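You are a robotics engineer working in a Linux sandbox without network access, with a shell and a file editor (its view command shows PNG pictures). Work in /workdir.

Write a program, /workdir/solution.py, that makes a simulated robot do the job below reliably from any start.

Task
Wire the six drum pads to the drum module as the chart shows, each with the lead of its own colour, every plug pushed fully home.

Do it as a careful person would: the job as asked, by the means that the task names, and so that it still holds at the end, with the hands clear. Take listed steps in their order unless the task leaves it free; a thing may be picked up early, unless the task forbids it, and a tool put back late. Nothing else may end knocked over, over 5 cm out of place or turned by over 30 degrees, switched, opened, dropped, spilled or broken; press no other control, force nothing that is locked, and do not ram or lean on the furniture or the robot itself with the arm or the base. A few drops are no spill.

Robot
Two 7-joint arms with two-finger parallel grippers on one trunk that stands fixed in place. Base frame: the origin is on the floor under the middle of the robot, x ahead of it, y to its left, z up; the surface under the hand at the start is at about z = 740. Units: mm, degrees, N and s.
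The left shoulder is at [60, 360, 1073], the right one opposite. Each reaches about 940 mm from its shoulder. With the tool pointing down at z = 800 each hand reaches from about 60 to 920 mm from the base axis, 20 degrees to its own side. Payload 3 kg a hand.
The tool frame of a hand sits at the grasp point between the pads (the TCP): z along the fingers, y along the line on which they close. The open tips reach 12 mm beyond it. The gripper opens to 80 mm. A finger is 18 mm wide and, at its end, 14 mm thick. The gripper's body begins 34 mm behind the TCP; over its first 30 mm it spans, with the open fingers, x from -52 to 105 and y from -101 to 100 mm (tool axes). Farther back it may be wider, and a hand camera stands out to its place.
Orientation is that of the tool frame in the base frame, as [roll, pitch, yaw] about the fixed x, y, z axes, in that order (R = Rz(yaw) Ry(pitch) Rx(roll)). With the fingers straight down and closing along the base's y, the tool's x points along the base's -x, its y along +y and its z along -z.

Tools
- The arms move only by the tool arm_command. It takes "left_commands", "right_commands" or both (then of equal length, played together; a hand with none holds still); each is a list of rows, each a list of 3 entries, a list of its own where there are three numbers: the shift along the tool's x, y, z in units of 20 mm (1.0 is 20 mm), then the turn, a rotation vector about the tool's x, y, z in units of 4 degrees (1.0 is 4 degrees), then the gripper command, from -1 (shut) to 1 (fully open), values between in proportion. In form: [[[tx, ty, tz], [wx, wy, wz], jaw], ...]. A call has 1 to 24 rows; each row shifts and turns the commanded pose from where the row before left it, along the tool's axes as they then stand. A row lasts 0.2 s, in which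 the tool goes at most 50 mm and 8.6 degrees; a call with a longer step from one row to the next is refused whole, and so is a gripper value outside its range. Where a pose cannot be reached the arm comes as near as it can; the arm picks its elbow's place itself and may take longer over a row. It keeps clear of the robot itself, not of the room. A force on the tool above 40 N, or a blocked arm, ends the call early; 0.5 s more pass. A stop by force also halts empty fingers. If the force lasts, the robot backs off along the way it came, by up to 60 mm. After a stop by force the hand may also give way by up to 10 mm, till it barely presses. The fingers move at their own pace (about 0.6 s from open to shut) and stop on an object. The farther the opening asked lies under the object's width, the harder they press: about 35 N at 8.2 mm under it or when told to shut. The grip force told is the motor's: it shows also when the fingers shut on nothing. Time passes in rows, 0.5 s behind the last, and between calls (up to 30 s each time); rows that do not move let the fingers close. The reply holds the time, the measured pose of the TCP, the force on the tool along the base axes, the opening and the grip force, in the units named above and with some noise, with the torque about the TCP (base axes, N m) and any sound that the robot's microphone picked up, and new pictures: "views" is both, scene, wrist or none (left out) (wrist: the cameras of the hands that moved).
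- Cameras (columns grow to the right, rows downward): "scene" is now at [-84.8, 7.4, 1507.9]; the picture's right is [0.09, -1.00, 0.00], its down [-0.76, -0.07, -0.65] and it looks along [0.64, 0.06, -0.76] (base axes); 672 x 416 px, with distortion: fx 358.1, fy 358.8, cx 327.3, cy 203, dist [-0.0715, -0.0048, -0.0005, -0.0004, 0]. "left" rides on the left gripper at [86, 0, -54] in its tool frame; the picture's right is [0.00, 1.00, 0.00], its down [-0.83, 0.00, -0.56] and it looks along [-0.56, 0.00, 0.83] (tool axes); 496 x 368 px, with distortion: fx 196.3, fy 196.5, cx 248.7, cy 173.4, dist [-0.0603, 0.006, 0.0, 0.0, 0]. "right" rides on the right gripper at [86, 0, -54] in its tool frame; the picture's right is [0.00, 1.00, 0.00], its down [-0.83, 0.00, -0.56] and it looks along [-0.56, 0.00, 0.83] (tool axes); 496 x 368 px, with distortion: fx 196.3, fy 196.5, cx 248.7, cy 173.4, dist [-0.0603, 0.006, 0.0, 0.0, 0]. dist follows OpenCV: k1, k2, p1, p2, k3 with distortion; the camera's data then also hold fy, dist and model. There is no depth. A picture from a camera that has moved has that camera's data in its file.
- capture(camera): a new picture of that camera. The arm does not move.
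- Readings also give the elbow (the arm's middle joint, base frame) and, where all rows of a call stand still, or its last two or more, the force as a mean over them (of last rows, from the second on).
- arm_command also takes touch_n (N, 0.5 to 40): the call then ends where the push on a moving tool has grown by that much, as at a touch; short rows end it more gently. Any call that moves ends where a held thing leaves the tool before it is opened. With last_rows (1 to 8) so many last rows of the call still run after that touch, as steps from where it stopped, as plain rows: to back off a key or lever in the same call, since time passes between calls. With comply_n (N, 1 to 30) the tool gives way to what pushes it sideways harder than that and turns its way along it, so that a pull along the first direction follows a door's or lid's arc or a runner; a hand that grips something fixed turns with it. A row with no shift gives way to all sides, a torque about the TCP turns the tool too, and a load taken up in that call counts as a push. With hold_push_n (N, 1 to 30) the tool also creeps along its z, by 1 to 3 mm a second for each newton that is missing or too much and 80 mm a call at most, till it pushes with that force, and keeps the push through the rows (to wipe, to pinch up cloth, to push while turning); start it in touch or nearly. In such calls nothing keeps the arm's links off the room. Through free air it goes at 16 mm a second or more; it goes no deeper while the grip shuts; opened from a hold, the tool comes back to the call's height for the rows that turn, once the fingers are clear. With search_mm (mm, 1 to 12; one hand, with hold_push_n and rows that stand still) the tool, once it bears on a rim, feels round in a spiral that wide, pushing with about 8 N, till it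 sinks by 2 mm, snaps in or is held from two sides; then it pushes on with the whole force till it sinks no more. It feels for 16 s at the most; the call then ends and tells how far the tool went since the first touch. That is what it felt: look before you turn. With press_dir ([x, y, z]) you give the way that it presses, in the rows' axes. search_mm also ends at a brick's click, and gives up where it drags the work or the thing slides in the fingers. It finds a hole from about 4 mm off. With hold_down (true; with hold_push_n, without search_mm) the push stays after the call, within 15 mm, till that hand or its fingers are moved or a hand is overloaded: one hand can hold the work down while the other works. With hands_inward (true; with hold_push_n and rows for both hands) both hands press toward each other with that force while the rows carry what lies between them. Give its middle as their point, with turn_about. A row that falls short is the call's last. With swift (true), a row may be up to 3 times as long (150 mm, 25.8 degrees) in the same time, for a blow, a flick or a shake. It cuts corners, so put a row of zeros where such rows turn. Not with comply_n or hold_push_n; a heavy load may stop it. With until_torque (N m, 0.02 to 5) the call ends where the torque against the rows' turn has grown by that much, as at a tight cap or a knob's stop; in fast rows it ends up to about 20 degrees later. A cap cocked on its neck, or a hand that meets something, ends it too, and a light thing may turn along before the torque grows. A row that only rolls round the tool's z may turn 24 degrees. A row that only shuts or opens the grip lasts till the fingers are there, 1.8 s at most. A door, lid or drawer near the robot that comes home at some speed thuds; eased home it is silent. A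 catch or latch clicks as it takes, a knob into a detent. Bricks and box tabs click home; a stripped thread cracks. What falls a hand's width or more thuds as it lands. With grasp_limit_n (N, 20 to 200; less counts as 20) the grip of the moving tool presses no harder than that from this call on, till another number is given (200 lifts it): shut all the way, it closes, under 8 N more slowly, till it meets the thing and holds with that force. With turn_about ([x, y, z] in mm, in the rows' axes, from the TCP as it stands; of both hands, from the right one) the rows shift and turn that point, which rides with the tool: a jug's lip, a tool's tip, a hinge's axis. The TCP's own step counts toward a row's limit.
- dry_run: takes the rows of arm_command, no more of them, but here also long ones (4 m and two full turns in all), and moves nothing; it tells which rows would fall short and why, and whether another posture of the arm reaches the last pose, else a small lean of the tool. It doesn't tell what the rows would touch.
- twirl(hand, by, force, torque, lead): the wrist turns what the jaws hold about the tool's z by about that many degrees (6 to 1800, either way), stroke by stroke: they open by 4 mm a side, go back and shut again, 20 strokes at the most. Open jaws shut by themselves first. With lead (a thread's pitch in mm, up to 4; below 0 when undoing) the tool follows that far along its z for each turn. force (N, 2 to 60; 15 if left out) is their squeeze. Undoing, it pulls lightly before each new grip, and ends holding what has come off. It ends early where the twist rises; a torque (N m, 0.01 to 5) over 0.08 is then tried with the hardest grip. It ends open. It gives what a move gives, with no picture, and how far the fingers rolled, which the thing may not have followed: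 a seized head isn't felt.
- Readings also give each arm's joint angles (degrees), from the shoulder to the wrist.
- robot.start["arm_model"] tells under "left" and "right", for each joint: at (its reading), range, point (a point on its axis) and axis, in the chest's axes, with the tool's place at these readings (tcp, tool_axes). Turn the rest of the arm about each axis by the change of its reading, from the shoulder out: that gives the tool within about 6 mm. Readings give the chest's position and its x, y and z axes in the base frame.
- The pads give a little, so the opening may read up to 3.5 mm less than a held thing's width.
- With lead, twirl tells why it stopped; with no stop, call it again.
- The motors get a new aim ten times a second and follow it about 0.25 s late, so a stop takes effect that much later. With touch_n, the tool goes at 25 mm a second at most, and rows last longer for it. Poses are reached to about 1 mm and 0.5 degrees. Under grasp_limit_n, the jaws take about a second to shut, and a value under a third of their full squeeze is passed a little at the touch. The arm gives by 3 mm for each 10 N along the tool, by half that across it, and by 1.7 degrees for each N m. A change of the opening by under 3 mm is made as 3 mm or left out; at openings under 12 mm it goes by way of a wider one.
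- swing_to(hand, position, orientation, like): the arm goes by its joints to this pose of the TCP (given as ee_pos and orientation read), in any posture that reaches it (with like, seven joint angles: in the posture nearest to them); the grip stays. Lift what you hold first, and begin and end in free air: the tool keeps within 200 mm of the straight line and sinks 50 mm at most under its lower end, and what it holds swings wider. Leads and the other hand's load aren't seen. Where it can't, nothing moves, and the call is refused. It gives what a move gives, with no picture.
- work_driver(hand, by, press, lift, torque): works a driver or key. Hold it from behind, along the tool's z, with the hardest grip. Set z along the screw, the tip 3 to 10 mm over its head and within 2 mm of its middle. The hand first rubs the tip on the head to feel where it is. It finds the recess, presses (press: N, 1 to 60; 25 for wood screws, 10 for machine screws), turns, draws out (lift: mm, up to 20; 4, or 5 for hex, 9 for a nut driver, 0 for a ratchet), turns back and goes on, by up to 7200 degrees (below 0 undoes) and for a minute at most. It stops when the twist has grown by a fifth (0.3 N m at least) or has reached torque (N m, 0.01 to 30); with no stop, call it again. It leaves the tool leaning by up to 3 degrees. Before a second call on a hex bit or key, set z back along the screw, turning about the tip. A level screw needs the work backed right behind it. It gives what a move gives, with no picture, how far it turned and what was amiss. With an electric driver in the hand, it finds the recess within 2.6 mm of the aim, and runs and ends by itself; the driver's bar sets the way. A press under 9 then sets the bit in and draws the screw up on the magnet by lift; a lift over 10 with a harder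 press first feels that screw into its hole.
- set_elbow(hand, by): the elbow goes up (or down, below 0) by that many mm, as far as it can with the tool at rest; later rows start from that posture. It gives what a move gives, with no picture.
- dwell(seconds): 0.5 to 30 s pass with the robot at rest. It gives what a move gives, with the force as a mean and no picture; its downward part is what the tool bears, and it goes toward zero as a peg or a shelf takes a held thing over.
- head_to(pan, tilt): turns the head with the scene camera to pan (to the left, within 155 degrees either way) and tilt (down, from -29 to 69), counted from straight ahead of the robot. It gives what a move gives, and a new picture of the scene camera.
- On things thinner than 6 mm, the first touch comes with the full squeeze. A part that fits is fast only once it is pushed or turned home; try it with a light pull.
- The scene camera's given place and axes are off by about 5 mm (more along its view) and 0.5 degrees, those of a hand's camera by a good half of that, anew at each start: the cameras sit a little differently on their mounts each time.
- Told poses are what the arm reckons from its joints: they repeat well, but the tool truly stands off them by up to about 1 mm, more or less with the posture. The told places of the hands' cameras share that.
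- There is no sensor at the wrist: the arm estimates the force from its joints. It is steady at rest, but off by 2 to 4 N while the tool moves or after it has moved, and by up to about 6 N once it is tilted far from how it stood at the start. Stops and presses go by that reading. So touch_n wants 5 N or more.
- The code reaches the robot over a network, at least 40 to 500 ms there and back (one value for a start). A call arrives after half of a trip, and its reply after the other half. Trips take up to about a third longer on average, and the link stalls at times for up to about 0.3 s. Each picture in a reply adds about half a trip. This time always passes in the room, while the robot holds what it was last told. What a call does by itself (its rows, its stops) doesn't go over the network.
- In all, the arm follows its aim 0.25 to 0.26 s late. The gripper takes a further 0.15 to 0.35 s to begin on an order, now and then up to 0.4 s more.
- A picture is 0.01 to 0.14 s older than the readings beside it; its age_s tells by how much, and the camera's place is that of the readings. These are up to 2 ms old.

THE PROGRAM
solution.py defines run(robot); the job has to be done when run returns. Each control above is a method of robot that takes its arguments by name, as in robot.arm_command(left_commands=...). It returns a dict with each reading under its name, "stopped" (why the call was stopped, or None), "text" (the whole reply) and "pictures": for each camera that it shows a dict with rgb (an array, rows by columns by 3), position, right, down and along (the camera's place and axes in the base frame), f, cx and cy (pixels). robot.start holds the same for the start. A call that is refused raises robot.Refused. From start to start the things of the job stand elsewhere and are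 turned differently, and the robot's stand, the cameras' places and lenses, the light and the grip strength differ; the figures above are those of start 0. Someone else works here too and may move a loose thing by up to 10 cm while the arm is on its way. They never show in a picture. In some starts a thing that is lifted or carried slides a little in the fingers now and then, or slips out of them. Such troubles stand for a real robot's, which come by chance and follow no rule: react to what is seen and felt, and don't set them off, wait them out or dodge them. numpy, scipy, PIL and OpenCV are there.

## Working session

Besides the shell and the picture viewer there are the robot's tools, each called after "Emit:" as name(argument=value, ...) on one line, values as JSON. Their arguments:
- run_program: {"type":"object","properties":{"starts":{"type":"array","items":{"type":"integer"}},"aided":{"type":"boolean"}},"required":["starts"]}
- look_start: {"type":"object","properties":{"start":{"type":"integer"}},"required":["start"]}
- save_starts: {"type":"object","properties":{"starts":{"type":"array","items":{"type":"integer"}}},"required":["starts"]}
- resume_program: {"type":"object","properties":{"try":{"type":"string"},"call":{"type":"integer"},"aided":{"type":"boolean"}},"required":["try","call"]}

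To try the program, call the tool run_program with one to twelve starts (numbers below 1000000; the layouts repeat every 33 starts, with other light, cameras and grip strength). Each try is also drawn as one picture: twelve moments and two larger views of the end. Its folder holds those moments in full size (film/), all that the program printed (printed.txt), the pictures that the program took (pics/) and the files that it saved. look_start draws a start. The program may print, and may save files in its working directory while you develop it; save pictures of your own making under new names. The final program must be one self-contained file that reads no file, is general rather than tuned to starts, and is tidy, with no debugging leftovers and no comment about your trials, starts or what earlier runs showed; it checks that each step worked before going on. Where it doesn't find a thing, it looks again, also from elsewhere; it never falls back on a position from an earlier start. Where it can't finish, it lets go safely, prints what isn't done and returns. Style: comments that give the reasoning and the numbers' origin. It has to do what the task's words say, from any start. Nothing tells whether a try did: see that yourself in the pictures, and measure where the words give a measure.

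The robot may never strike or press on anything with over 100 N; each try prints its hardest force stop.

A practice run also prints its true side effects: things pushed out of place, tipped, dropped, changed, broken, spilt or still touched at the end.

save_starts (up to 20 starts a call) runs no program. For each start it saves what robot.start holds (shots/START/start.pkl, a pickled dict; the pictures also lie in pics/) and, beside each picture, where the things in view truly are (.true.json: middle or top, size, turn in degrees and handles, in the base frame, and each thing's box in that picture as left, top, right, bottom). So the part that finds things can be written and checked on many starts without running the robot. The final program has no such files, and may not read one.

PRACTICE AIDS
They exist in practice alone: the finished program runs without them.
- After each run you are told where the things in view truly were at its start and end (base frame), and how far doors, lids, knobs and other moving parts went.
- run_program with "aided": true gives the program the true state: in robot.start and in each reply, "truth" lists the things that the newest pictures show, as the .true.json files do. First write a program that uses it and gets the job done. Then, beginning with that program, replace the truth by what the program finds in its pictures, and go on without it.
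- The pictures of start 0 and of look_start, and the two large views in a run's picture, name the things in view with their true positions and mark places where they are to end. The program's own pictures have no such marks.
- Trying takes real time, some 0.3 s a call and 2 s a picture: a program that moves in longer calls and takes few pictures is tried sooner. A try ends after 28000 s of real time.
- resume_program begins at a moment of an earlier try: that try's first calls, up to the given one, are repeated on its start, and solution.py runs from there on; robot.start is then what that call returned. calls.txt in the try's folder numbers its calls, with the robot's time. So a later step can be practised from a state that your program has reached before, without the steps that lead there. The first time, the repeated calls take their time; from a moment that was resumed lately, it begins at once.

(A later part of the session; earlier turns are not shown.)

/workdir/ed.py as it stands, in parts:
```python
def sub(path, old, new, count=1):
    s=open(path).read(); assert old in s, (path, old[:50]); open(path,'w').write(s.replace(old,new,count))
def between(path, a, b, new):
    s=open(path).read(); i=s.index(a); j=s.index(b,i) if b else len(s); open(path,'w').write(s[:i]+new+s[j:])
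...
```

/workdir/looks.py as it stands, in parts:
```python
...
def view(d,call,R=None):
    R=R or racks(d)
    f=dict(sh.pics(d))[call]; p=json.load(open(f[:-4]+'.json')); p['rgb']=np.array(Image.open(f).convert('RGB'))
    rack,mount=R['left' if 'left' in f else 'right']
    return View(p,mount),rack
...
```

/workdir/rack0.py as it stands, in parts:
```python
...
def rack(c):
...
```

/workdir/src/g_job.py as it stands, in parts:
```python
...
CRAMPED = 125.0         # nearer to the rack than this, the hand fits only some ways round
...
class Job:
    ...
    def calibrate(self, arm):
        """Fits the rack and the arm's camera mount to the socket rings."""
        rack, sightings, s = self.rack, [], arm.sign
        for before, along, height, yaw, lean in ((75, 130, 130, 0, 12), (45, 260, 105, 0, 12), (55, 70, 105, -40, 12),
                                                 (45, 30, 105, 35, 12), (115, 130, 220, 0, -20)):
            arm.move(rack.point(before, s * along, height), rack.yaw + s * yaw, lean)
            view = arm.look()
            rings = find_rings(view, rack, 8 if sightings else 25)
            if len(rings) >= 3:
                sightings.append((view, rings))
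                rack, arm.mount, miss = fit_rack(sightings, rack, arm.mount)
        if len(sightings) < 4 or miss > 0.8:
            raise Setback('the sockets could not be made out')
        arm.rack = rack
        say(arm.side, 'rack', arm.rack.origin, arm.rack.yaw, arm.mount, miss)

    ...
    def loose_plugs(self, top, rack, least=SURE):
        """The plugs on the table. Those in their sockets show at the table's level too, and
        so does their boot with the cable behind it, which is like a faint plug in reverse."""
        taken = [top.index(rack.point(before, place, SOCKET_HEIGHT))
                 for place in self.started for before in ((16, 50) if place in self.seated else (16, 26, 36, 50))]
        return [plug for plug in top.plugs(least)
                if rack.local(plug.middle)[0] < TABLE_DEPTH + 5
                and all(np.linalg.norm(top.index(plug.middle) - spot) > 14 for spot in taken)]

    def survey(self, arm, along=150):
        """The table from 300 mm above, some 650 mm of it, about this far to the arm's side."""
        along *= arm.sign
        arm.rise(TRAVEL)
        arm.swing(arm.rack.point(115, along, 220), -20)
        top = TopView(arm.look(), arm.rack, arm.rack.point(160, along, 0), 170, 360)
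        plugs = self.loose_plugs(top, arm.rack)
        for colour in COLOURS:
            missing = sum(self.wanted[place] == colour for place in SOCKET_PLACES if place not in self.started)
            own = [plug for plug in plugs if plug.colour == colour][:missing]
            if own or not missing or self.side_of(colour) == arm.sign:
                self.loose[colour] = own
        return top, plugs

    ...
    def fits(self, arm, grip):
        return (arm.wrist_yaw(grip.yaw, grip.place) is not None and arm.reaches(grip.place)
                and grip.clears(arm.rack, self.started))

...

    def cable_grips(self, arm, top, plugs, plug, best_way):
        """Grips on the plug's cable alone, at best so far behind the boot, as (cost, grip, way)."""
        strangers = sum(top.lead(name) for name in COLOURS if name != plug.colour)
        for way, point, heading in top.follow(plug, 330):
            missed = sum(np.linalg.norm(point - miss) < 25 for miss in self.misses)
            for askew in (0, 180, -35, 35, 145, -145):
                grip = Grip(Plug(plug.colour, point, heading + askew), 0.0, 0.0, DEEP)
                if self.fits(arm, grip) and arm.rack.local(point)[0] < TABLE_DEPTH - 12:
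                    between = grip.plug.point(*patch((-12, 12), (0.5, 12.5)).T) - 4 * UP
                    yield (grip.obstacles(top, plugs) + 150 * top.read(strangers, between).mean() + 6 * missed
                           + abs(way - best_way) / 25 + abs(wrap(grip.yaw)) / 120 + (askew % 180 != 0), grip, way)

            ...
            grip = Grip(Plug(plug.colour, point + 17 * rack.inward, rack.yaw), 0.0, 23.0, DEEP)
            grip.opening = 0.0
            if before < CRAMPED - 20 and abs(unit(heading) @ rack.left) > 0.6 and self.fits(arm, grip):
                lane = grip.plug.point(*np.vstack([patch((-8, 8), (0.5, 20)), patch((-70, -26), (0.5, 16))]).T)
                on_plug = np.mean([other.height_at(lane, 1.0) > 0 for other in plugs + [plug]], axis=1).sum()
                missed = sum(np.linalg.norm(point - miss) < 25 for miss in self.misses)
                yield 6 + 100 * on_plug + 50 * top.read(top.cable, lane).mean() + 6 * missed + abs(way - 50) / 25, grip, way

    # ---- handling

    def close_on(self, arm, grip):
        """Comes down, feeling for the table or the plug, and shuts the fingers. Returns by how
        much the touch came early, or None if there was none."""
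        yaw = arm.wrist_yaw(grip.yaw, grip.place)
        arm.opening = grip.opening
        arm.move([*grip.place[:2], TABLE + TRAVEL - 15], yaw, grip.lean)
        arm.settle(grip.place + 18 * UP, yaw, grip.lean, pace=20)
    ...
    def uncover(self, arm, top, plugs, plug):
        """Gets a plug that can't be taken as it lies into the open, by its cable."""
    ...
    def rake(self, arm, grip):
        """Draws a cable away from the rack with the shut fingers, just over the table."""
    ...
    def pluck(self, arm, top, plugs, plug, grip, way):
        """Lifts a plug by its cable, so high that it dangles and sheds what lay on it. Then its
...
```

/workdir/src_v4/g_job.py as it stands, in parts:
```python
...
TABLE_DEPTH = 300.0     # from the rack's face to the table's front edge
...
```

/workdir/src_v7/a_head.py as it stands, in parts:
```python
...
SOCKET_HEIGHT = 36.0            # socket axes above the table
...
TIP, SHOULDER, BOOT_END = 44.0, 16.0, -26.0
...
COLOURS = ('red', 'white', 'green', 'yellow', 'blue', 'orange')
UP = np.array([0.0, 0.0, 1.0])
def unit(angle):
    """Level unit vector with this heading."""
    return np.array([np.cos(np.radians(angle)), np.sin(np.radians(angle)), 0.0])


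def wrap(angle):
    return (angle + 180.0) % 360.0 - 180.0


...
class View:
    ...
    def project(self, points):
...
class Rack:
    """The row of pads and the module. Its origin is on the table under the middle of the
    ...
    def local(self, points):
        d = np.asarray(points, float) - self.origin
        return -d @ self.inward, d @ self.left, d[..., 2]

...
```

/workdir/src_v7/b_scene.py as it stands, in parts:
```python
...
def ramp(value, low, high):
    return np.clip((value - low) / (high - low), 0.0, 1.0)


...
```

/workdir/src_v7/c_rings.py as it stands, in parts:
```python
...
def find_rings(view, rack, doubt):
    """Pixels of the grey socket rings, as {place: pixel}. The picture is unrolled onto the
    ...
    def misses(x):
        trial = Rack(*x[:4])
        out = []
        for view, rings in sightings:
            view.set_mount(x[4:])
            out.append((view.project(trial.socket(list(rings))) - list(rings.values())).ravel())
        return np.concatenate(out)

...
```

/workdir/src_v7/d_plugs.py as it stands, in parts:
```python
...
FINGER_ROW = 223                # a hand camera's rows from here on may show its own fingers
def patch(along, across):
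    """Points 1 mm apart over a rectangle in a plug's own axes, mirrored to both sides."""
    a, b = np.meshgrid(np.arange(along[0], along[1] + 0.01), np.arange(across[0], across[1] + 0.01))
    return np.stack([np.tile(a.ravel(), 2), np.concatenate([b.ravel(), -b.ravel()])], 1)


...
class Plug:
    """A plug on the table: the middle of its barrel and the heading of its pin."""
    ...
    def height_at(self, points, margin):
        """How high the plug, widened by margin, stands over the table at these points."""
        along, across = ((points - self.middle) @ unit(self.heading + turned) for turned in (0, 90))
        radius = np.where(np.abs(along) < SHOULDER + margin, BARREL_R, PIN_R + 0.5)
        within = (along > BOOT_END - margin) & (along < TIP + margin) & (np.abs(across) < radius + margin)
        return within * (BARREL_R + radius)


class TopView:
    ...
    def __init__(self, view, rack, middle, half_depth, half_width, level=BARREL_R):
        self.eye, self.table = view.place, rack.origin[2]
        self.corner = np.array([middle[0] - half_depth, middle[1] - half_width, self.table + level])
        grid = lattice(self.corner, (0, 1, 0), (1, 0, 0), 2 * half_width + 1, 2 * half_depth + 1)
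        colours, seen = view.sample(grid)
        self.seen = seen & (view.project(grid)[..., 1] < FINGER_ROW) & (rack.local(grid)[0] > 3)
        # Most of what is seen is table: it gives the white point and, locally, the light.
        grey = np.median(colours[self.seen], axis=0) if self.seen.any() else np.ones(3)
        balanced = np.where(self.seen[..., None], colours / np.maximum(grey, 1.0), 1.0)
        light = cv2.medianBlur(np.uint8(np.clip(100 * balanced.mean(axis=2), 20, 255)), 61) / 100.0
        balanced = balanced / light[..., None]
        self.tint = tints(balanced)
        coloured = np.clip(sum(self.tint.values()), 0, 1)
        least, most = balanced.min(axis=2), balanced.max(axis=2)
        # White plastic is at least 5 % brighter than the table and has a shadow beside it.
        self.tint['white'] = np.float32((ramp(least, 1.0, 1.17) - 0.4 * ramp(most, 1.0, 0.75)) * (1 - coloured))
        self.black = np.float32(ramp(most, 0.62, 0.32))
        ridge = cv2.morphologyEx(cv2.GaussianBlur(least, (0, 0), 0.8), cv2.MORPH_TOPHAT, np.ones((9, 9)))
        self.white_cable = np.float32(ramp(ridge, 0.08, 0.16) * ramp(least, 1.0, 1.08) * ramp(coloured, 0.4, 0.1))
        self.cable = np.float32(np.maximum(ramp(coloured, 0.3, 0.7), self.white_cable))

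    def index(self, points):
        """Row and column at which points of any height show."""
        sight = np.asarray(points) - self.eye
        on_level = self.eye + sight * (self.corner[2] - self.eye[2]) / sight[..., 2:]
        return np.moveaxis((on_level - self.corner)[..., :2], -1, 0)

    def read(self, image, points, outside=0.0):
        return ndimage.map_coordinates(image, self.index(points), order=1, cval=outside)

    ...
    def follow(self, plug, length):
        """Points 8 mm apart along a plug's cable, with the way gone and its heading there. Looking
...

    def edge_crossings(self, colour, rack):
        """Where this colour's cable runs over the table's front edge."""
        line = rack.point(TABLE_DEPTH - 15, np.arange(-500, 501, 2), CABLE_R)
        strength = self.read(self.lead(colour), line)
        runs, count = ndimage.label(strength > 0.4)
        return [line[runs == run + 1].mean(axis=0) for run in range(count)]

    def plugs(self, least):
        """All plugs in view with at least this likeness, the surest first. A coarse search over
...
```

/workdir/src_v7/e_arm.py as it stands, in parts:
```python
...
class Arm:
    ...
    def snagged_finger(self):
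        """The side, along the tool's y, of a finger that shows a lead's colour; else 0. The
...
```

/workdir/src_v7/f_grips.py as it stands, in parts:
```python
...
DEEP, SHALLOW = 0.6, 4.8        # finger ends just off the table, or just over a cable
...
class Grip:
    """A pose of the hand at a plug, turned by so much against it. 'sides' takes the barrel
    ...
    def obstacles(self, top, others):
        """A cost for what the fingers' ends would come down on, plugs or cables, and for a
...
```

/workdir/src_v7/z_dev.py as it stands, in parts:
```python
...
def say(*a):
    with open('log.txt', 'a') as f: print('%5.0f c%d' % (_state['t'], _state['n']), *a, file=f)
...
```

```bash
cd /workdir && sed -n 341,680p src/g_job.py; cat src/z_dev.py build.sh ed.py res.py rep.sh st.py looks.py
```

```text
            arm.slide(-rack.inward, [(depth + 6) / 3] * 3)
        arm.slide(-rack.inward, [4] * 3)
        raise Setback('the plug did not find its socket')

    def work_home(self, arm, place, push, aim):
        """Pushes the held plug home. Two degrees of tilt wedge the pin, so it is rocked about
        the socket's mouth, from the tilt aim outwards. True at the snap."""
        rack = arm.rack
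        idle, tilt, aims, first = arm.force[2], 0.0, [aim], aim
        arm.sounds = arm.sounds.replace('snap', '')
        for count in range(16):
            aim, start = aims.pop(0), arm.place
            steps = int(abs(aim - tilt)) + 1
            pivot = arm.axes.T @ (rack.point(-5, place, SOCKET_HEIGHT) - arm.place)
            stopped = arm.press(rack.inward, push, [arm.row(rotation=(0, (aim - tilt) / steps, 0))] * steps + [arm.row()] * 6,
                                turn_about=pivot.tolist())
            tilt, gained = aim, (arm.place - start) @ rack.inward
            say('  push', aim, np.array(rack.local(arm.place)) - (0, place, 0), arm.force, arm.gap, arm.sounds, stopped or '')
            if 'snap' in arm.sounds:
                arm.press(rack.inward, push, [arm.row()] * 3)
                return True
            if gained > 2 or count == 0:
                # A wedged pin pushes the hand towards where it would go in straight.
                way = 1 if arm.force[2] > idle else -1
                aims = [tilt + way * step for step in (2, -2, 4, -4, 6, -6) if abs(tilt + way * step - first) < 9]
            if stopped or not aims or rack.local(arm.place)[0] < FINGER_HALF_WIDTH + 3:
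                break
        arm.send([arm.row(rotation=(0, (first - tilt) / 4, 0))] * 4, turn_about=pivot.tolist())
        return 'snap' in arm.sounds

    def let_go(self, arm):
        """Leaves a plug in its socket: the fingers open no wider than its neighbours allow."""
        if arm.gap > 25:
            # The front finger needs room to open towards the rack.
            arm.slide(-arm.rack.inward, [0.5])
            arm.jaws(35.0)
        else:
            arm.jaws(23.0)
        arm.slide(UP, [3, 4, 6, 8, 12])
        arm.rise(TRAVEL)

    def finish(self, arm, place):
        """Takes a plug that hangs in its socket by its sides and pushes it home."""
        rack = arm.rack
        plug = self.look_at_sockets(arm, [place]).get(place)
        if plug is None:
            self.started.discard(place)
            raise Setback('the plug did not stay in its socket')
        out = rack.local(plug.middle)[0] - SHOULDER
        # The pin has 0.6 mm of play in the hole, by which the plug droops.
        droop = min(np.degrees(0.6 / max(PIN - out, 1)), 7)
        lever = rack.local(plug.point(-4))[0] + (PIN - out) / 2
        where = plug.point(-4) + (1.5 + 5 - lever * np.radians(droop)) * UP
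        arm.opening = 24.0
        arm.move([*where[:2], TABLE + TRAVEL - 15], plug.heading, droop / 2)
        arm.settle(where, plug.heading, droop / 2, pace=12)
        arm.jaws(0.0)
        say('regrip', arm.gap, arm.force)
        if not 12.0 < arm.gap < 15.0:
            if arm.gap < 5:
                self.started.discard(place)
            self.let_go(arm)
            raise Setback('the fingers missed the barrel')
        # Turned about the part of the pin that is in, the plug comes level and square.
        level = turn('z', rack.yaw - plug.heading) @ turn('y', droop)
        pivot = arm.axes.T @ (rack.point((out - PIN) / 2, place, SOCKET_HEIGHT) - arm.place)
        rotation = arm.axes.T @ Rotation.from_matrix(level).as_rotvec(degrees=True)
        arm.send([arm.row(rotation=rotation / 4)] * 4 + [arm.row()] * 2, turn_about=pivot.tolist())
        self.push_home(arm, place, 0.0)

    def push_home(self, arm, place, tilt):
        """A plug that won't go home is drawn out again, to shed whatever is in its way."""
        push = PUSH + 4 * ('push' in self.tried[place])
        if 'snap' in arm.sounds or self.work_home(arm, place, push, tilt):
            self.let_go(arm)
            self.seated.add(place)
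            say('SEATED', self.wanted[place], place)
            return
        self.tried[place].append('push')
        if arm.slide(-arm.rack.inward, [2] * 22):
            self.let_go(arm)
        else:
            self.started.discard(place)
        raise Setback('the plug did not snap home')

    def lay_down(self, arm, place):
        """Sets what is held on the table, at place or right here. The fingers open wide and
        leave slowly, as a springy lead can lodge the plug between them."""
        if place is not None:
            self.carry(arm, place, arm.yaw, arm.lean)
        arm.feel(-UP, arm.place[2] - TABLE - tips_below(arm.lean) - (0 if arm.gap < 25 else 10), 4)
        arm.slide(UP, [1.0])
        arm.jaws(arm.gap + 30)
        arm.rise(TRAVEL, pace=15)

    def free_hand(self, arm):
        """After a setback: lays down what is held, opens, and goes up."""
        if arm.holds() and arm.place[2] > TABLE + 32:
            before, along, _ = self.rack.local(arm.place)
            with suppress(Setback):
                self.lay_down(arm, self.rack.point(np.clip(before, CRAMPED, TABLE_DEPTH - 80), along, 0))
        if arm.holds() or arm.gap < 20:
            arm.jaws(max(arm.gap + 10, 23))
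        arm.rise(TRAVEL, pace=15, touch_n=SNAG)

    def shed_cable(self, arm):
        """A springy cable can come to rest on top of a finger's pad. Let down until the table
        bears it, it stays there while that finger steps aside."""
        for step in (35, 60, 90, 120):
            side = arm.snagged_finger()
            if not side:
                return
            say('shed', side, step)
            before, along, _ = self.rack.local(arm.place)
            arm.opening = 80.0
            with suppress(Setback):
                arm.move(self.rack.point(np.clip(before, CRAMPED, TABLE_DEPTH - 80), np.clip(along, -380, 380), TRAVEL),
                         self.rack.yaw, 0, touch_n=2 * SNAG)
                arm.feel(-UP, TRAVEL - FINGER_END - 2 * BARREL_R - 2, 0.0)
                arm.slide(side * arm.axes[:, 1], [step / 8] * 8, touch_n=SNAG)
            arm.rise(TRAVEL, touch_n=SNAG)

    def take_cable(self, arm, top, grip):
        """A cable that rides on another lies higher than it seemed, somewhere along the line of
        sight. So the fingers try again up that line, by less than a pad's height at a time."""
        self.misses.append(grip.plug.middle)
        self.close_on(arm, grip)
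        sight = top.eye - grip.plug.middle
        for _ in range(2):
            if arm.gap < CABLE_R:
                arm.jaws(grip.opening)
                arm.slide(sight / sight[2], [7, 7], touch_n=SNAG)
                arm.jaws(0.0)
                say('higher', arm.gap)
        if not CABLE_R < arm.gap < 3 * CABLE_R:
            raise Setback('the fingers missed the cable')
        self.misses.clear()

    def trail(self, arm, path):
        """Takes the held cable along a path of (place, yaw), or until it is taut, and lets it go.
        Pressed to the table, it would spring up on to a pad; from DROP it falls clear."""
        with suppress(Setback):
            for place, yaw in path:
                arm.move(place, yaw, 0, touch_n=SNAG)
        say('  trail', np.round(arm.rack.local(arm.place)), arm.force, arm.gap)
        over = max(arm.place[2] - TABLE - (DROP if arm.rack.local(arm.place)[0] > CRAMPED - 10 else TRAVEL + 20), 0)
        arm.slide(-UP, [over / 8] * 8, touch_n=SNAG)
        arm.jaws(80.0)
        arm.rise(TRAVEL, pace=15)

    def uncover(self, arm, top, plugs, plug):
        """Gets a plug that can't be taken as it lies into the open, by its cable."""
        options = [*self.cable_grips(arm, top, plugs, plug, 64), *self.rakes(arm, top, plugs, plug)]
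        if not options:
            raise Setback(f'the {plug.colour} lead lies out of reach')
        cost, grip, way = min(options, key=cheapness)
        say('DRAG' if grip.opening else 'RAKE', np.round(arm.rack.local(plug.middle)[:2]), round(plug.heading), 'at', way, round(grip.yaw), 'cost %.1f' % cost)
        if grip.opening:
            self.pluck(arm, top, plugs, plug, grip, way)
        else:
            self.rake(arm, grip)

    def rake(self, arm, grip):
        """Draws a cable away from the rack with the shut fingers, just over the table."""
        self.misses.append(grip.plug.point(-17))
        self.close_on(arm, grip)
        arm.slide(-arm.rack.inward, [5] * int((CRAMPED + 10 - self.before(grip.plug)) / 5), touch_n=SNAG)
        say('  raked', np.round(arm.rack.local(arm.place)), arm.force)
        # The leaning fingers overhang the cable, and have to leave it before they rise.
        arm.slide(arm.rack.inward, [5] * 3, touch_n=SNAG)
        arm.rise(TRAVEL, pace=15, touch_n=SNAG)

    def pluck(self, arm, top, plugs, plug, grip, way):
        """Lifts a plug by its cable, so high that it dangles and sheds what lay on it. Then its
        tip is set on a free spot, and the hand backs away as it comes down."""
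        self.take_cable(arm, top, grip)
        behind = way - BOOT_END
        spot = self.free_spot(arm, top, plugs, plug, behind)
        say('  spot', np.round(arm.rack.local(spot.middle)[:2]), round(spot.heading))
        high = (behind + TIP + 45) * UP
        yaw = arm.wrist_yaw(arm.yaw + wrap(spot.heading - plug.heading), spot.middle) or arm.yaw
        self.trail(arm, [(arm.place + high, arm.yaw), (spot.point(0) + high, yaw), (spot.point(0) + high - 50 * UP, yaw),
                         (spot.point(-behind) + (DROP - BARREL_R) * UP, yaw)])

    def haul(self, arm, top, colour, crossing):
        """Brings back a plug that hangs off the table on a lead whose other end is wired. The cable
        is taken at the edge, lifted as high as it allows, and laid out along the rack."""
        rack = arm.rack
        options = list(self.cable_grips(arm, top, [], Plug(colour, crossing + BOOT_END * rack.inward, rack.yaw + 180), 0))
        if not options:
            raise Setback(f'the {colour} lead hangs out of reach')
        self.take_cable(arm, top, min(options, key=cheapness)[1])
        anchor = next(place for place in self.started if self.wanted[place] == colour)
        tether = np.linalg.norm(arm.place - rack.point(-BOOT_END + SHOULDER, anchor, SOCKET_HEIGHT)) - 10
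        side = 1 if anchor > rack.local(crossing)[1] else -1
        side = side if arm.reaches(rack.point(0, anchor + side * tether, 0)) else -side
        yaw = arm.wrist_yaw(arm.yaw + 50 * side, rack.point(100, anchor, 0)) or arm.yaw
        # Points on the tether's sphere. Only from above the rack is the plug well over the edge.
        arc = [(rack.point(before * tether, np.clip(anchor + side * along * tether, -480, 480), SOCKET_HEIGHT + height * tether), yaw)
               for before, along, height in ((0.3, 0.1, 0.95), (-0.15, 0.35, 0.85), (0.0, 0.75, 0.6), (0.35, 0.93, 0.25))]
        self.trail(arm, [(rack.point(230, anchor, 0.7 * tether), arm.yaw)] + arc)

    def fetch(self, arm, place, wide, all_plugs):
        """Puts a loose plug into this socket, or else lays it more handily."""
        colour, rack, failures = self.wanted[place], arm.rack, self.tried[place]
        if not self.loose.get(colour):
            wide, all_plugs = self.search(arm, colour)
        if not self.loose[colour]:
            # A loop over the edge crosses it twice, an end once. Else the plug is half hidden.
            crossings = wide.edge_crossings(colour, rack)
            faint = [plug for plug in self.loose_plugs(wide, rack, FAINT) if plug.colour == colour]
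            say('missing', colour, [np.round(rack.local(c)[:2]) for c in crossings], len(faint))
            failures.append('search')
            if len(crossings) % 2 and colour in map(self.wanted.get, self.started) and failures.count('search') % 3:
                self.readied = place
                return self.haul(arm, wide, colour, crossings[failures.count('search') % len(crossings)])
            if not faint:
                raise Setback(f'no loose {colour} plug is in sight')
            self.loose[colour] = [faint[(failures.count('search') - 1) % len(faint)]]
        # A lead's spring drives the plug that stays behind away from the one that is taken. So it is
        # the one nearer to the rack that goes first, but towards the table's edge the outer one.
        pair = sorted(self.loose[colour], key=self.before)
        outer = self.before(pair[-1])
        pair = pair[-1:] if outer > TABLE_DEPTH - 55 else pair[::-1] if outer > TABLE_DEPTH - 85 else pair
        choices = [(plug, *self.best_grip(arm, wide, all_plugs, plug, failures)) for plug in pair]
        plug, cost, grip = min(choices, key=lambda choice: choice[1] > AWKWARD)
        say(colour, place, [(np.round(arm.rack.local(p.middle)[:2]), round(p.heading), round(p.score, 2)) for p in self.loose[colour]], '%.1f' % cost)
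        top, plugs, plug = self.look_closely(arm, plug, arm.wrist_yaw(grip.yaw, grip.place) if grip else rack.yaw)
        cost, grip = self.best_grip(arm, top, plugs, plug, failures)
        if cost > AWKWARD + 5 * failures.count('pluck'):
            say('pluck', 'cost %.1f cover %.0f score %.2f' % (cost, top.covering(plug, -16, TIP), plug.score))
            failures[:] = [failure for failure in failures if not isinstance(failure, tuple)] + ['pluck']
            self.readied = place
            return self.uncover(arm, wide, all_plugs, plug)
        say('close', np.round(arm.rack.local(plug.middle)[:2], 1), round(plug.heading), round(plug.score, 2), grip.kind, 'turned', grip.turned, 'lean', grip.lean, 'tips %.1f' % grip.tips, grip.along, grip.across, 'cost %.1f' % cost)
        failures.append(grip.style)
        middle = self.take(arm, grip)
        if not grip.plugs_in:
            self.lay_down(arm, self.free_spot(arm, wide, all_plugs, plug).middle)
            failures.pop()
            self.readied = place
            return
        higher = self.start_plug(arm, grip, middle, place)
        if grip.kind == 'sides':
            # A hand that had to go higher holds the plug tip down.
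            self.push_home(arm, place, -np.degrees(higher / (TIP - grip.along)))
        else:
            self.let_go(arm)

    # ---- the whole

    def step(self, places):
        """One try at the socket whose turn it is, once a fresh look has confirmed that."""
        place = self.next_socket(places)
        arm = self.arm_for(place)
        arm.sounds = ''
        try:
            self.use(arm)
            if place in self.started:
                return self.finish(arm, place)
            top, plugs = self.survey(arm)
            place = self.next_socket([place for place in places if self.arm_for(place) is arm and place not in self.started])
            say('turn', place)
            self.readied = None
            self.fetch(arm, place, top, plugs)
        finally:
            self.tries[place] += 1

    def check(self):
        """Looks at every socket, and at a doubtful one again from straight above. What isn't
        home is struck off, to be done again. A plug that is home measures up to 2 mm out."""
        for places in sorted((PAD_PLACES[:3], INPUT_PLACES, PAD_PLACES[3:]), key=lambda places: self.busy.sign * -places[0]):
            arm = self.arms[places[0] < 0]
            self.use(arm)
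            plugs = self.look_at_sockets(arm, places)
            for place in self.seated.intersection(places):
                for look in range(2):
                    if place in plugs and arm.rack.local(plugs[place].middle)[0] < SHOULDER + 2.8:
                        break
                    if look:
                        say('CHECK FAILED', place)
                        self.seated.discard(place)
                    else:
                        plugs.pop(place, None)
                        plugs.update(self.look_at_sockets(arm, [place]))

    def open_sockets(self):
        return [place for place in SOCKET_PLACES if place not in self.seated and self.tries[place] < TRIES]

    def wire(self):
        """Goes on until a last look finds every plug home, or the tries are used up."""
        for _ in range(TRIES * len(SOCKET_PLACES)):
            try:
                if not self.open_sockets():
                    self.check()
                if not self.open_sockets():
                    return
                self.step(self.open_sockets())
            except Setback as setback:
                say(f'SETBACK: {setback}')
                self.trouble = setback
                self.free_hand(self.busy)
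            self.shed_cable(self.busy)

    def stand_clear(self):
        for arm in self.arms:
            for _ in range(3):
                try:
                    self.park(arm)
                    break
                except Setback:
                    self.free_hand(arm)
                    self.shed_cable(arm)

    def report(self):
        for place in SOCKET_PLACES:
            if place not in self.seated:
                socket = 'its pad' if place in PAD_PLACES else f'input {INPUT_PLACES.index(place) + 1}'
                print(f'Not done: the {self.wanted[place]} lead is not home in {socket}.')
        print('All six pads are wired.' if len(self.seated) == len(SOCKET_PLACES) else f'The last trouble: {self.trouble}')
        say('DONE', len(self.seated))


def run(robot):
    job = Job(robot)
    try:
        job.read_scene()
    except Setback as setback:
        print(f'Not done: no lead is wired, as {setback}.')
        return
    job.wire()
    job.stand_clear()
    job.report()


# ---- development only
import traceback as _tb
np.set_printoptions(precision=1, suppress=True, linewidth=200)
_state = {'t': 0.0, 'n': 0, 'pic': 0}
def say(*a):
    with open('log.txt', 'a') as f: print('%5.0f c%d' % (_state['t'], _state['n']), *a, file=f)
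class _Spy:
    def __init__(s, r): s._r = r; s.start = r.start; s.Refused = r.Refused
    def __getattr__(s, name):
        f = getattr(s._r, name)
        def g(**k):
            rep = f(**k); _state['n'] += 1; _state['t'] = rep.get('time', _state['t'])
            if rep.get('heard') and 'snap' not in str(rep['heard']): say('HEARD', rep['heard'])
            if rep.get('stopped') and 'touch_n' not in k and 'search_mm' not in k: say('STOPPED', rep['stopped'])
            with open('calls.log', 'a') as fl:
                h = 'left' if 'left_commands' in k else 'right'
                print(_state['n'], name, {a: b for a, b in k.items() if 'commands' not in a}, *([h, len(k[h + '_commands'])] + [rep.get(h + x) for x in ('_ee_pos', '_orientation', '_wrist_force', '_finger_gap', '_joint angles')] + [rep.get('time'), rep.get('stopped'), rep.get('heard')] if name == 'arm_command' else []), file=fl)
            return rep
        return g
_run = run
def run(robot):
    try: _run(_Spy(robot))
    except Exception: say('CRASH', _tb.format_exc()); print('CRASH')
#!/bin/bash
cd /workdir; if [ "$1" = final ]; then cat src/[a-g]_*.py > solution.py; else cat src/[a-g]_*.py src/z_dev.py > solution.py; fi
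python -c "import ast;ast.parse(open('solution.py').read())" && wc -l solution.py
def sub(path, old, new, count=1):
    s=open(path).read(); assert old in s, (path, old[:50]); open(path,'w').write(s.replace(old,new,count))
def between(path, a, b, new):
    s=open(path).read(); i=s.index(a); j=s.index(b,i) if b else len(s); open(path,'w').write(s[:i]+new+s[j:])
D,E,F,G='src/d_plugs.py','src/e_arm.py','src/f_grips.py','src/g_job.py'
# builds solution.py that goes on from a call of an earlier try: res.py TRY CALL STEPS [body]
import sys,re,subprocess
d,call,steps=sys.argv[1],int(sys.argv[2]),int(sys.argv[3])
body=sys.argv[4] if len(sys.argv)>4 else ''
racks={};seated=[]
for l in open(f'runs/{d}/log.txt'):
    w=l.split()
    if len(w)<3 or not w[1].startswith('c') or not w[1][1:].isdigit() or int(w[1][1:])>call: continue
    if w[3:4]==['rack']:
        m=re.search(r'\[(.*?)\] (\S+) \[(.*?)\]',l); racks[w[2]]=([float(x) for x in m[1].split()]+[float(m[2])],[float(x) for x in m[3].split()])
    if w[2]=='SEATED': seated.append(float(w[4]))
busy=[l for l in open(f'runs/{d}/calls.log') if int(l.split()[0])<=call and l.split()[1]=='arm_command'][-1]
open('exR.py','w').write(f'''
def run(robot):
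    job = Job(robot)
    racks = {racks}
    for arm in job.arms:
        if arm.side in racks:
            job.rack = arm.rack = Rack(*racks[arm.side][0]); arm.mount = np.array(racks[arm.side][1])
        arm.opening = arm.gap
    job.wanted = dict(zip(SOCKET_PLACES, 'red white green yellow blue orange white red yellow green orange blue'.split()))
    job.started, job.seated = set({seated}), set({seated})
    arm = job.busy = job.arms[{0 if ' left ' in busy else 1}]
    {body}
    for _ in range({steps}):
        if not job.open_sockets(): break
        try:
            job.step(job.open_sockets())
        except Setback as setback:
            say(f'SETBACK: {{setback}}')
            job.free_hand(job.busy)
        job.shed_cable(job.busy)
    job.survey(job.busy)
''')
subprocess.run(['./mk.sh','exR.py'])
#!/bin/bash
# short report of runs; repeated lines are counted
for d in runs/$1; do echo "== $d: $(grep -c SEATED $d/log.txt) seated, $(tail -1 $d/log.txt | cut -c1-40) order: $(grep SEATED $d/log.txt | awk '{printf "%s%d ",substr($4,1,1),$5}')"; grep -E "SETBACK|HEARD|CRASH|Error|DRAG|CHECK|missing|shed|trail.*stopped|STOPPED" $d/log.txt | cut -c1-${2:-100} | awk '{k=$0; sub(/^ *[0-9]+ c[0-9]+/,"",k); k=substr(k,1,28); if(k==p){n++}else{if(n)print "      +" n; n=0; print}; p=k} END{if(n)print "      +" n}' | head -${3:-14}; done
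# one line per grip
import sys,glob,re
for d in sorted(glob.glob('runs/'+sys.argv[1])):
    out=''
    for l in open(d+'/log.txt'):
        w=l.split()
        if len(w)<3: continue
        v=lambda: ' '.join(re.search(r'\[(.*?)\]',l).group(1).split())
        if w[2]=='close':
            m=re.search(r'\] (\S+) (\S+) (\w+) turned (\S+) lean (\S+) tips (\S+) (\S+) (\S+) cost (\S+)',l).groups()
            out+='\n%s:%s %s h%s s%s %s%+d L%d t%s c%s'%(d.split('start')[-1],w[1],','.join('%.0f'%float(x) for x in v().split()),m[0],m[1],m[2][0],float(m[3]),float(m[4]),m[5],m[8])
        elif w[2]=='touch': out+=' e'+w[5]
        elif w[2]=='gap': out+=' g'+w[3]
        elif w[2] in('fed','searched'): out+=' %s[%s]'%(w[2][0].upper(),v())
        elif w[2]=='socket' and 'SEATED' not in out[-3:] and not out.endswith('OK'): out+=' (out%s h%s)'%(w[5],w[9])
        elif w[2]=='push': out+=' %s'%w[3].replace('.0','')
        elif w[2]=='SEATED': out+=' OK'
        elif w[2]=='SETBACK': out+=' !'+l.split(': ',1)[1].strip()[:28]
    print('\n'.join(x for x in out.splitlines() if len(sys.argv)<3 or re.search(sys.argv[2],x)))
# rebuilds the close looks / surveys of past runs
from dev import *
import re, sh
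from PIL import Image
def say(*a): pass
def racks(d):
    out={}
    for l in open(d+'/log.txt'):
        m=re.search(r'(left|right) rack \[(.*?)\] (\S+) \[(.*?)\]',l)
        if m: out[m[1]]=(Rack(*map(float,m[2].split()),float(m[3])),np.array(m[4].split(),float))
    return out
def view(d,call,R=None):
    R=R or racks(d)
    f=dict(sh.pics(d))[call]; p=json.load(open(f[:-4]+'.json')); p['rgb']=np.array(Image.open(f).convert('RGB'))
    rack,mount=R['left' if 'left' in f else 'right']
    return View(p,mount),rack
def closes(d):
    colour=None
    for l in open(d+'/log.txt'):
        w=l.split()
        if len(w)>3 and w[2] in COLOURS: colour=w[2]
        if len(w)>3 and w[2]=='close':
            m=re.search(r'\[(.*?)\] (\S+)',l); yield int(w[1][1:]),colour,[float(x) for x in m[1].split()],float(m[2])
```

```bash
cd /workdir && cat > p6.py <<'EOF'
from ed import *
# 1. calibration
sub(G, """            rings = find_rings(view, rack, 8 if sightings else 25)
""", """            if sightings:
                rings = find_rings(view, rack, 8)
            else:
                # Looking along the rack's depth, the head camera can misjudge that by 30 mm.
                rings = max((find_rings(view, Rack(*rack.point(nearer, 0, 0), rack.yaw), 25)
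                             for nearer in (0, 20, -20, 40, -40)), key=len)
""")
sub(G, "        arm.rack = rack\n", "        self.rack = arm.rack = rack\n")
sub(G, """        for step in (35, 60, 90, 120):
            side = arm.snagged_finger()
""", """        for step in (35, 60, 90, 120):
            side = arm.rack and arm.snagged_finger()
""")
# 3. colour-specific filter
between(G, "        taken = [top.index(rack.point(before, place, SOCKET_HEIGHT))", "    def survey(", '''        def plugged_in(plug):
            spots = [rack.point(before, place, SOCKET_HEIGHT) for place in self.started if plug.colour in (self.wanted[place], 'white')
                     for before in ((16, 50) if place in self.seated else (16, 26, 36, 50))]
            return any(np.linalg.norm(top.index(plug.middle) - top.index(spot)) < 14 for spot in spots)

        return [plug for plug in top.plugs(least) if rack.local(plug.middle)[0] < TABLE_DEPTH + 5 and not plugged_in(plug)]

''')
# 6. the table's edge is no cable
sub(D, """        self.white_cable = np.float32(ramp(ridge, 0.08, 0.16) * ramp(least, 1.0, 1.08) * ramp(coloured, 0.4, 0.1))
""", """        # The table's front edge makes a bright ridge as well.
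        self.white_cable = np.float32(ramp(ridge, 0.08, 0.16) * ramp(least, 1.0, 1.08) * ramp(coloured, 0.4, 0.1)
                                      * (before < TABLE_DEPTH - 8))
""")
sub(D, """        self.seen = seen & (view.project(grid)[..., 1] < FINGER_ROW) & (rack.local(grid)[0] > 3)
""", """        before = rack.local(grid)[0]
        self.seen = seen & (view.project(grid)[..., 1] < FINGER_ROW) & (before > 3)
""")
sub(D, """    def edge_crossings(self""", '''    def strands(self, plug, radius):
        """Like follow, but any cable of the plug's colour near its boot: for one so sharply curled or
        so hidden that it can't be followed. The way is a guess, a third more than the distance."""
        lead, line = self.lead(plug.colour), np.arange(-12, 13, 3)[:, None]
        ridge = cv2.GaussianBlur(lead, (0, 0), 1.5)
        given = []
        for r, c in np.argwhere((ridge > 0.35) & (ridge > 0.9 * ndimage.maximum_filter(ridge, 5))):
            point = self.corner + (r, c, 0)
            distance = np.linalg.norm(point - plug.point(BOOT_END))
            if distance < radius and not plug.height_at(point, 8.0) and all(np.linalg.norm(point - near) > 8 for near in given):
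                given.append(point)
                yield 1.33 * distance, point, max(range(0, 180, 10), key=lambda h: self.read(lead, point + line * unit(h)).mean())

    def edge_crossings(self''')
EOF
python p6.py && grep -n "misses" src/g_job.py && cat dev.py | head -40 && cat mk.sh
```

```text
33:        self.misses = []        # where the fingers have lately failed to get hold of a cable
253:            missed = sum(np.linalg.norm(point - miss) < 25 for miss in self.misses)
272:                missed = sum(np.linalg.norm(point - miss) < 25 for miss in self.misses)
472:        self.misses.append(grip.plug.middle)
483:        self.misses.clear()
511:        self.misses.append(grip.plug.point(-17))
import pickle,glob,json,sys,time
for f in sorted(glob.glob('/workdir/src/[a-f]_*.py')): exec(compile(open(f).read(),f,'exec'))
S12=[0,5,7,12,13,15,20,24,25,29,30,32]
def log11(s): return pickle.load(open(f'/workdir/runs/011_start{s}/log.pkl','rb'))
np.set_printoptions(precision=2,suppress=True,linewidth=200)
#!/bin/bash
# experiment: library + given run()
cd /workdir; cat src/[a-g]_*.py $1 src/z_dev.py | python -c "
import sys
s=sys.stdin.read().replace(\"model = robot.start['arm_model'][side]\",\"model = robot.start.get('arm_model',{side:{'point':[[60,360*self.sign,0]],'range':[[-209,119]]*7}})[side]\")
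open('solution.py','w').write(s)"
```

```bash
cd /workdir && ./rep.sh '027_start12[14]' 110 40; grep -n -E "yellow -170|turn|pluck|RAKE|DRAG" runs/027_start121/log.txt | tail -30 | cut -c1-170
```

```text
== runs/027_start121: 11 seated,  1192 c587 DONE 11 order: r390 r54 w280 g170 o-390 b-280 b-90 y-170 o-54 g-18 w90 
  485 c254 SETBACK: the fingers came down on something
  499 c260 DRAG [ 275. -150.] 68 at 8 33 cost 82.2
  536 c276 DRAG [ 262. -152.] 41 at 8 22 cost 85.2
  637 c315 SETBACK: the plug did not snap home
  726 c364 SETBACK: the yellow lead lies out of reach
      +4
  788 c393 SETBACK: the fingers came down on something
  816 c405 SETBACK: the fingers closed to 18 mm, which is not the barrel
  831 c412 DRAG [ 172. -221.] 50 at 64 58 cost 0.5
  929 c455 SETBACK: the yellow lead lies out of reach
      +1
 1094 c538 SETBACK: the fingers closed to 21 mm, which is not the barrel
 1113 c548 SETBACK: the yellow lead lies out of reach
 1139 c561 SETBACK: the fingers came down on something
 1159 c570 SETBACK: the yellow lead lies out of reach
      +1
== runs/027_start124: 11 seated,   988 c543 DONE 11 order: r390 w280 r54 g170 o-390 b-280 b-90 y-170 w90 g-18 o-54 
  224 c125 DRAG [93. 86.] -80 at 240 -88 cost 7.9
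  555 c298 SETBACK: the plug did not stay in its socket
  636 c351 SETBACK: the yellow plug is no longer there
      +7
  801 c443 DRAG [ 187. -210.] 76 at 64 76 cost 1.3
  911 c498 SETBACK: the yellow plug is no longer there
      +5
142:  758 c379 pluck cost 34.2 cover 34 score 0.41
144:  763 c382 turn 18.0
146:  769 c384 pluck cost 34.3 cover 32 score 0.41
148:  774 c387 turn 18.0
150:  779 c389 close [  86.4 -156.4] 146 0.41 ends turned -90.0 lean 23.0 tips 6.9 0.0 0.0 cost 34.1
153:  797 c397 turn 18.0
155:  802 c399 close [  85.9 -156.8] 145 0.42 ends turned -90.0 lean 23.0 tips 6.9 0.0 0.0 cost 37.8
159:  826 c410 turn -54.0
161:  831 c412 pluck cost 25.2 cover 54 score 0.81
162:  831 c412 DRAG [ 172. -221.] 50 at 64 58 cost 0.5
168:  875 c428 turn -54.0
170:  880 c430 close [ 193.  -255.4] 51 0.81 sides turned 0.0 lean 0.0 tips 0.6 -4.0 0.0 cost 0.2
176:  919 c451 turn 18.0
178:  929 c455 pluck cost 54.9 cover 34 score 0.47
180:  937 c459 turn -18.0
182:  942 c461 close [121.7  75.3] -61 0.74 ends turned 90.0 lean 0.0 tips 10.7 0.0 0.0 cost 3.6
191: 1001 c494 turn 90.0
193: 1008 c496 close [197.2  86.4] -85 0.64 sides turned 0.0 lean 0.0 tips 0.6 -4.0 0.0 cost 0.3
201: 1054 c520 turn 18.0
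203: 1065 c524 pluck cost 46.9 cover 32 score 0.46
205: 1070 c527 turn 18.0
207: 1081 c531 close [  78.3 -156. ] 151 0.47 ends turned -106.0 lean 16.0 tips 8.1 0.0 3.0 cost 46.9
212: 1102 c544 turn 18.0
214: 1113 c548 pluck cost 50.3 cover 27 score 0.47
216: 1119 c552 turn 18.0
218: 1129 c556 close [  74.2 -158.8] 148 0.47 ends turned -106.0 lean 16.0 tips 8.1 0.0 3.0 cost 46.1
222: 1149 c566 turn 18.0
224: 1159 c570 pluck cost inf cover 32 score 0.49
226: 1163 c573 turn 18.0
228: 1173 c577 pluck cost inf cover 32 score 0.48
```

```bash
cd /workdir && cat > p7.py <<'EOF'
from ed import *
sub(G, "        self.misses = []        # where the fingers have lately failed to get hold of a cable\n",
       "        self.handled = []       # where the fingers went for a cable since the last plug went home\n")
between(G, "    def cable_grips(self", "    # ---- handling", '''    def cable_points(self, top, plug, best_way):
        """Points on the plug's cable, at best so far behind the boot, as (cost, way, point, heading).
        One that is only near the plug may be of the lead's other end. One that was tried before has
        not helped."""
        for doubt, points in ((0, top.follow(plug, 330)), (12, top.strands(plug, 130))):
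            for way, point, heading in points:
                tried = sum(np.linalg.norm(point - spot) < 25 for spot in self.handled)
                yield doubt + 6 * tried + abs(way - best_way) / 25, way, point, heading

    def cable_grips(self, arm, top, plugs, plug, best_way):
        """Grips on the plug's cable alone, as (cost, grip, way)."""
        strangers = sum(top.lead(name) for name in COLOURS if name != plug.colour)
        for cost, way, point, heading in self.cable_points(top, plug, best_way):
            for askew in (0, 180, -35, 35, 145, -145):
                grip = Grip(Plug(plug.colour, point, heading + askew), 0.0, 0.0, DEEP)
                if self.fits(arm, grip) and arm.rack.local(point)[0] < TABLE_DEPTH - 12:
                    between = grip.plug.point(*patch((-12, 12), (0.5, 12.5)).T) - 4 * UP
                    yield (cost + grip.obstacles(top, plugs) + 150 * top.read(strangers, between).mean()
                           + abs(wrap(grip.yaw)) / 120 + (askew % 180 != 0), grip, way)

    def rakes(self, arm, top, plugs, plug):
        """Places for the shut fingers between the rack and a cable that runs along it, as (cost,
        grip, way). They should come down on nothing, and have a clear lane outwards. The stroke
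        has to be long to do more than take up the cable's slack."""
        rack = arm.rack
        for cost, way, point, heading in self.cable_points(top, plug, 50):
            before = rack.local(point)[0]
            grip = Grip(Plug(plug.colour, point + 17 * rack.inward, rack.yaw), 0.0, 23.0, DEEP)
            grip.opening = 0.0
            if way < 200 and before < CRAMPED - 20 and abs(unit(heading) @ rack.left) > 0.6 and self.fits(arm, grip):
                lane = grip.plug.point(*np.vstack([patch((-8, 8), (0.5, 20)), patch((-70, -26), (0.5, 16))]).T)
                on_plug = np.mean([other.height_at(lane, 1.0) > 0 for other in plugs + [plug]], axis=1).sum()
                yield cost + 6 + 100 * on_plug + 50 * top.read(top.cable, lane).mean() + 8 * ramp(before, 65, 105), grip, way

''')
sub(G, "        self.misses.append(grip.plug.middle)\n", "        self.handled.append(grip.plug.middle)\n")
sub(G, "        self.misses.clear()\n", "")
sub(G, "        self.misses.append(grip.plug.point(-17))\n", "        self.handled.append(grip.plug.point(-17))\n")
sub(G, """            self.seated.add(place)
            say('SEATED'""", """            self.seated.add(place)
            self.handled.clear()
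            say('SEATED'""")
between(G, "    def uncover(self", "    def rake(self", '''    def uncover(self, arm, top, plugs, plug, worth):
        """Gets a plug that can't be taken as it lies into the open, by its cable. False if every
        way to do so costs more than it is worth."""
        options = [*self.cable_grips(arm, top, plugs, plug, 64), *self.rakes(arm, top, plugs, plug)]
        cost, grip, way = min(options, key=cheapness, default=(np.inf, None, 0))
        if cost >= worth:
            return False
        say('DRAG' if grip.opening else 'RAKE', np.round(arm.rack.local(plug.middle)[:2]), round(plug.heading), 'at', way, round(grip.yaw), 'cost %.1f' % cost)
        if grip.opening:
            self.pluck(arm, top, plugs, plug, grip, way)
        else:
            self.rake(arm, grip)
        return True

''')
EOF
python p7.py && grep -n "def fetch" src/g_job.py
```

```text
559:    def fetch(self, arm, place, wide, all_plugs):
```

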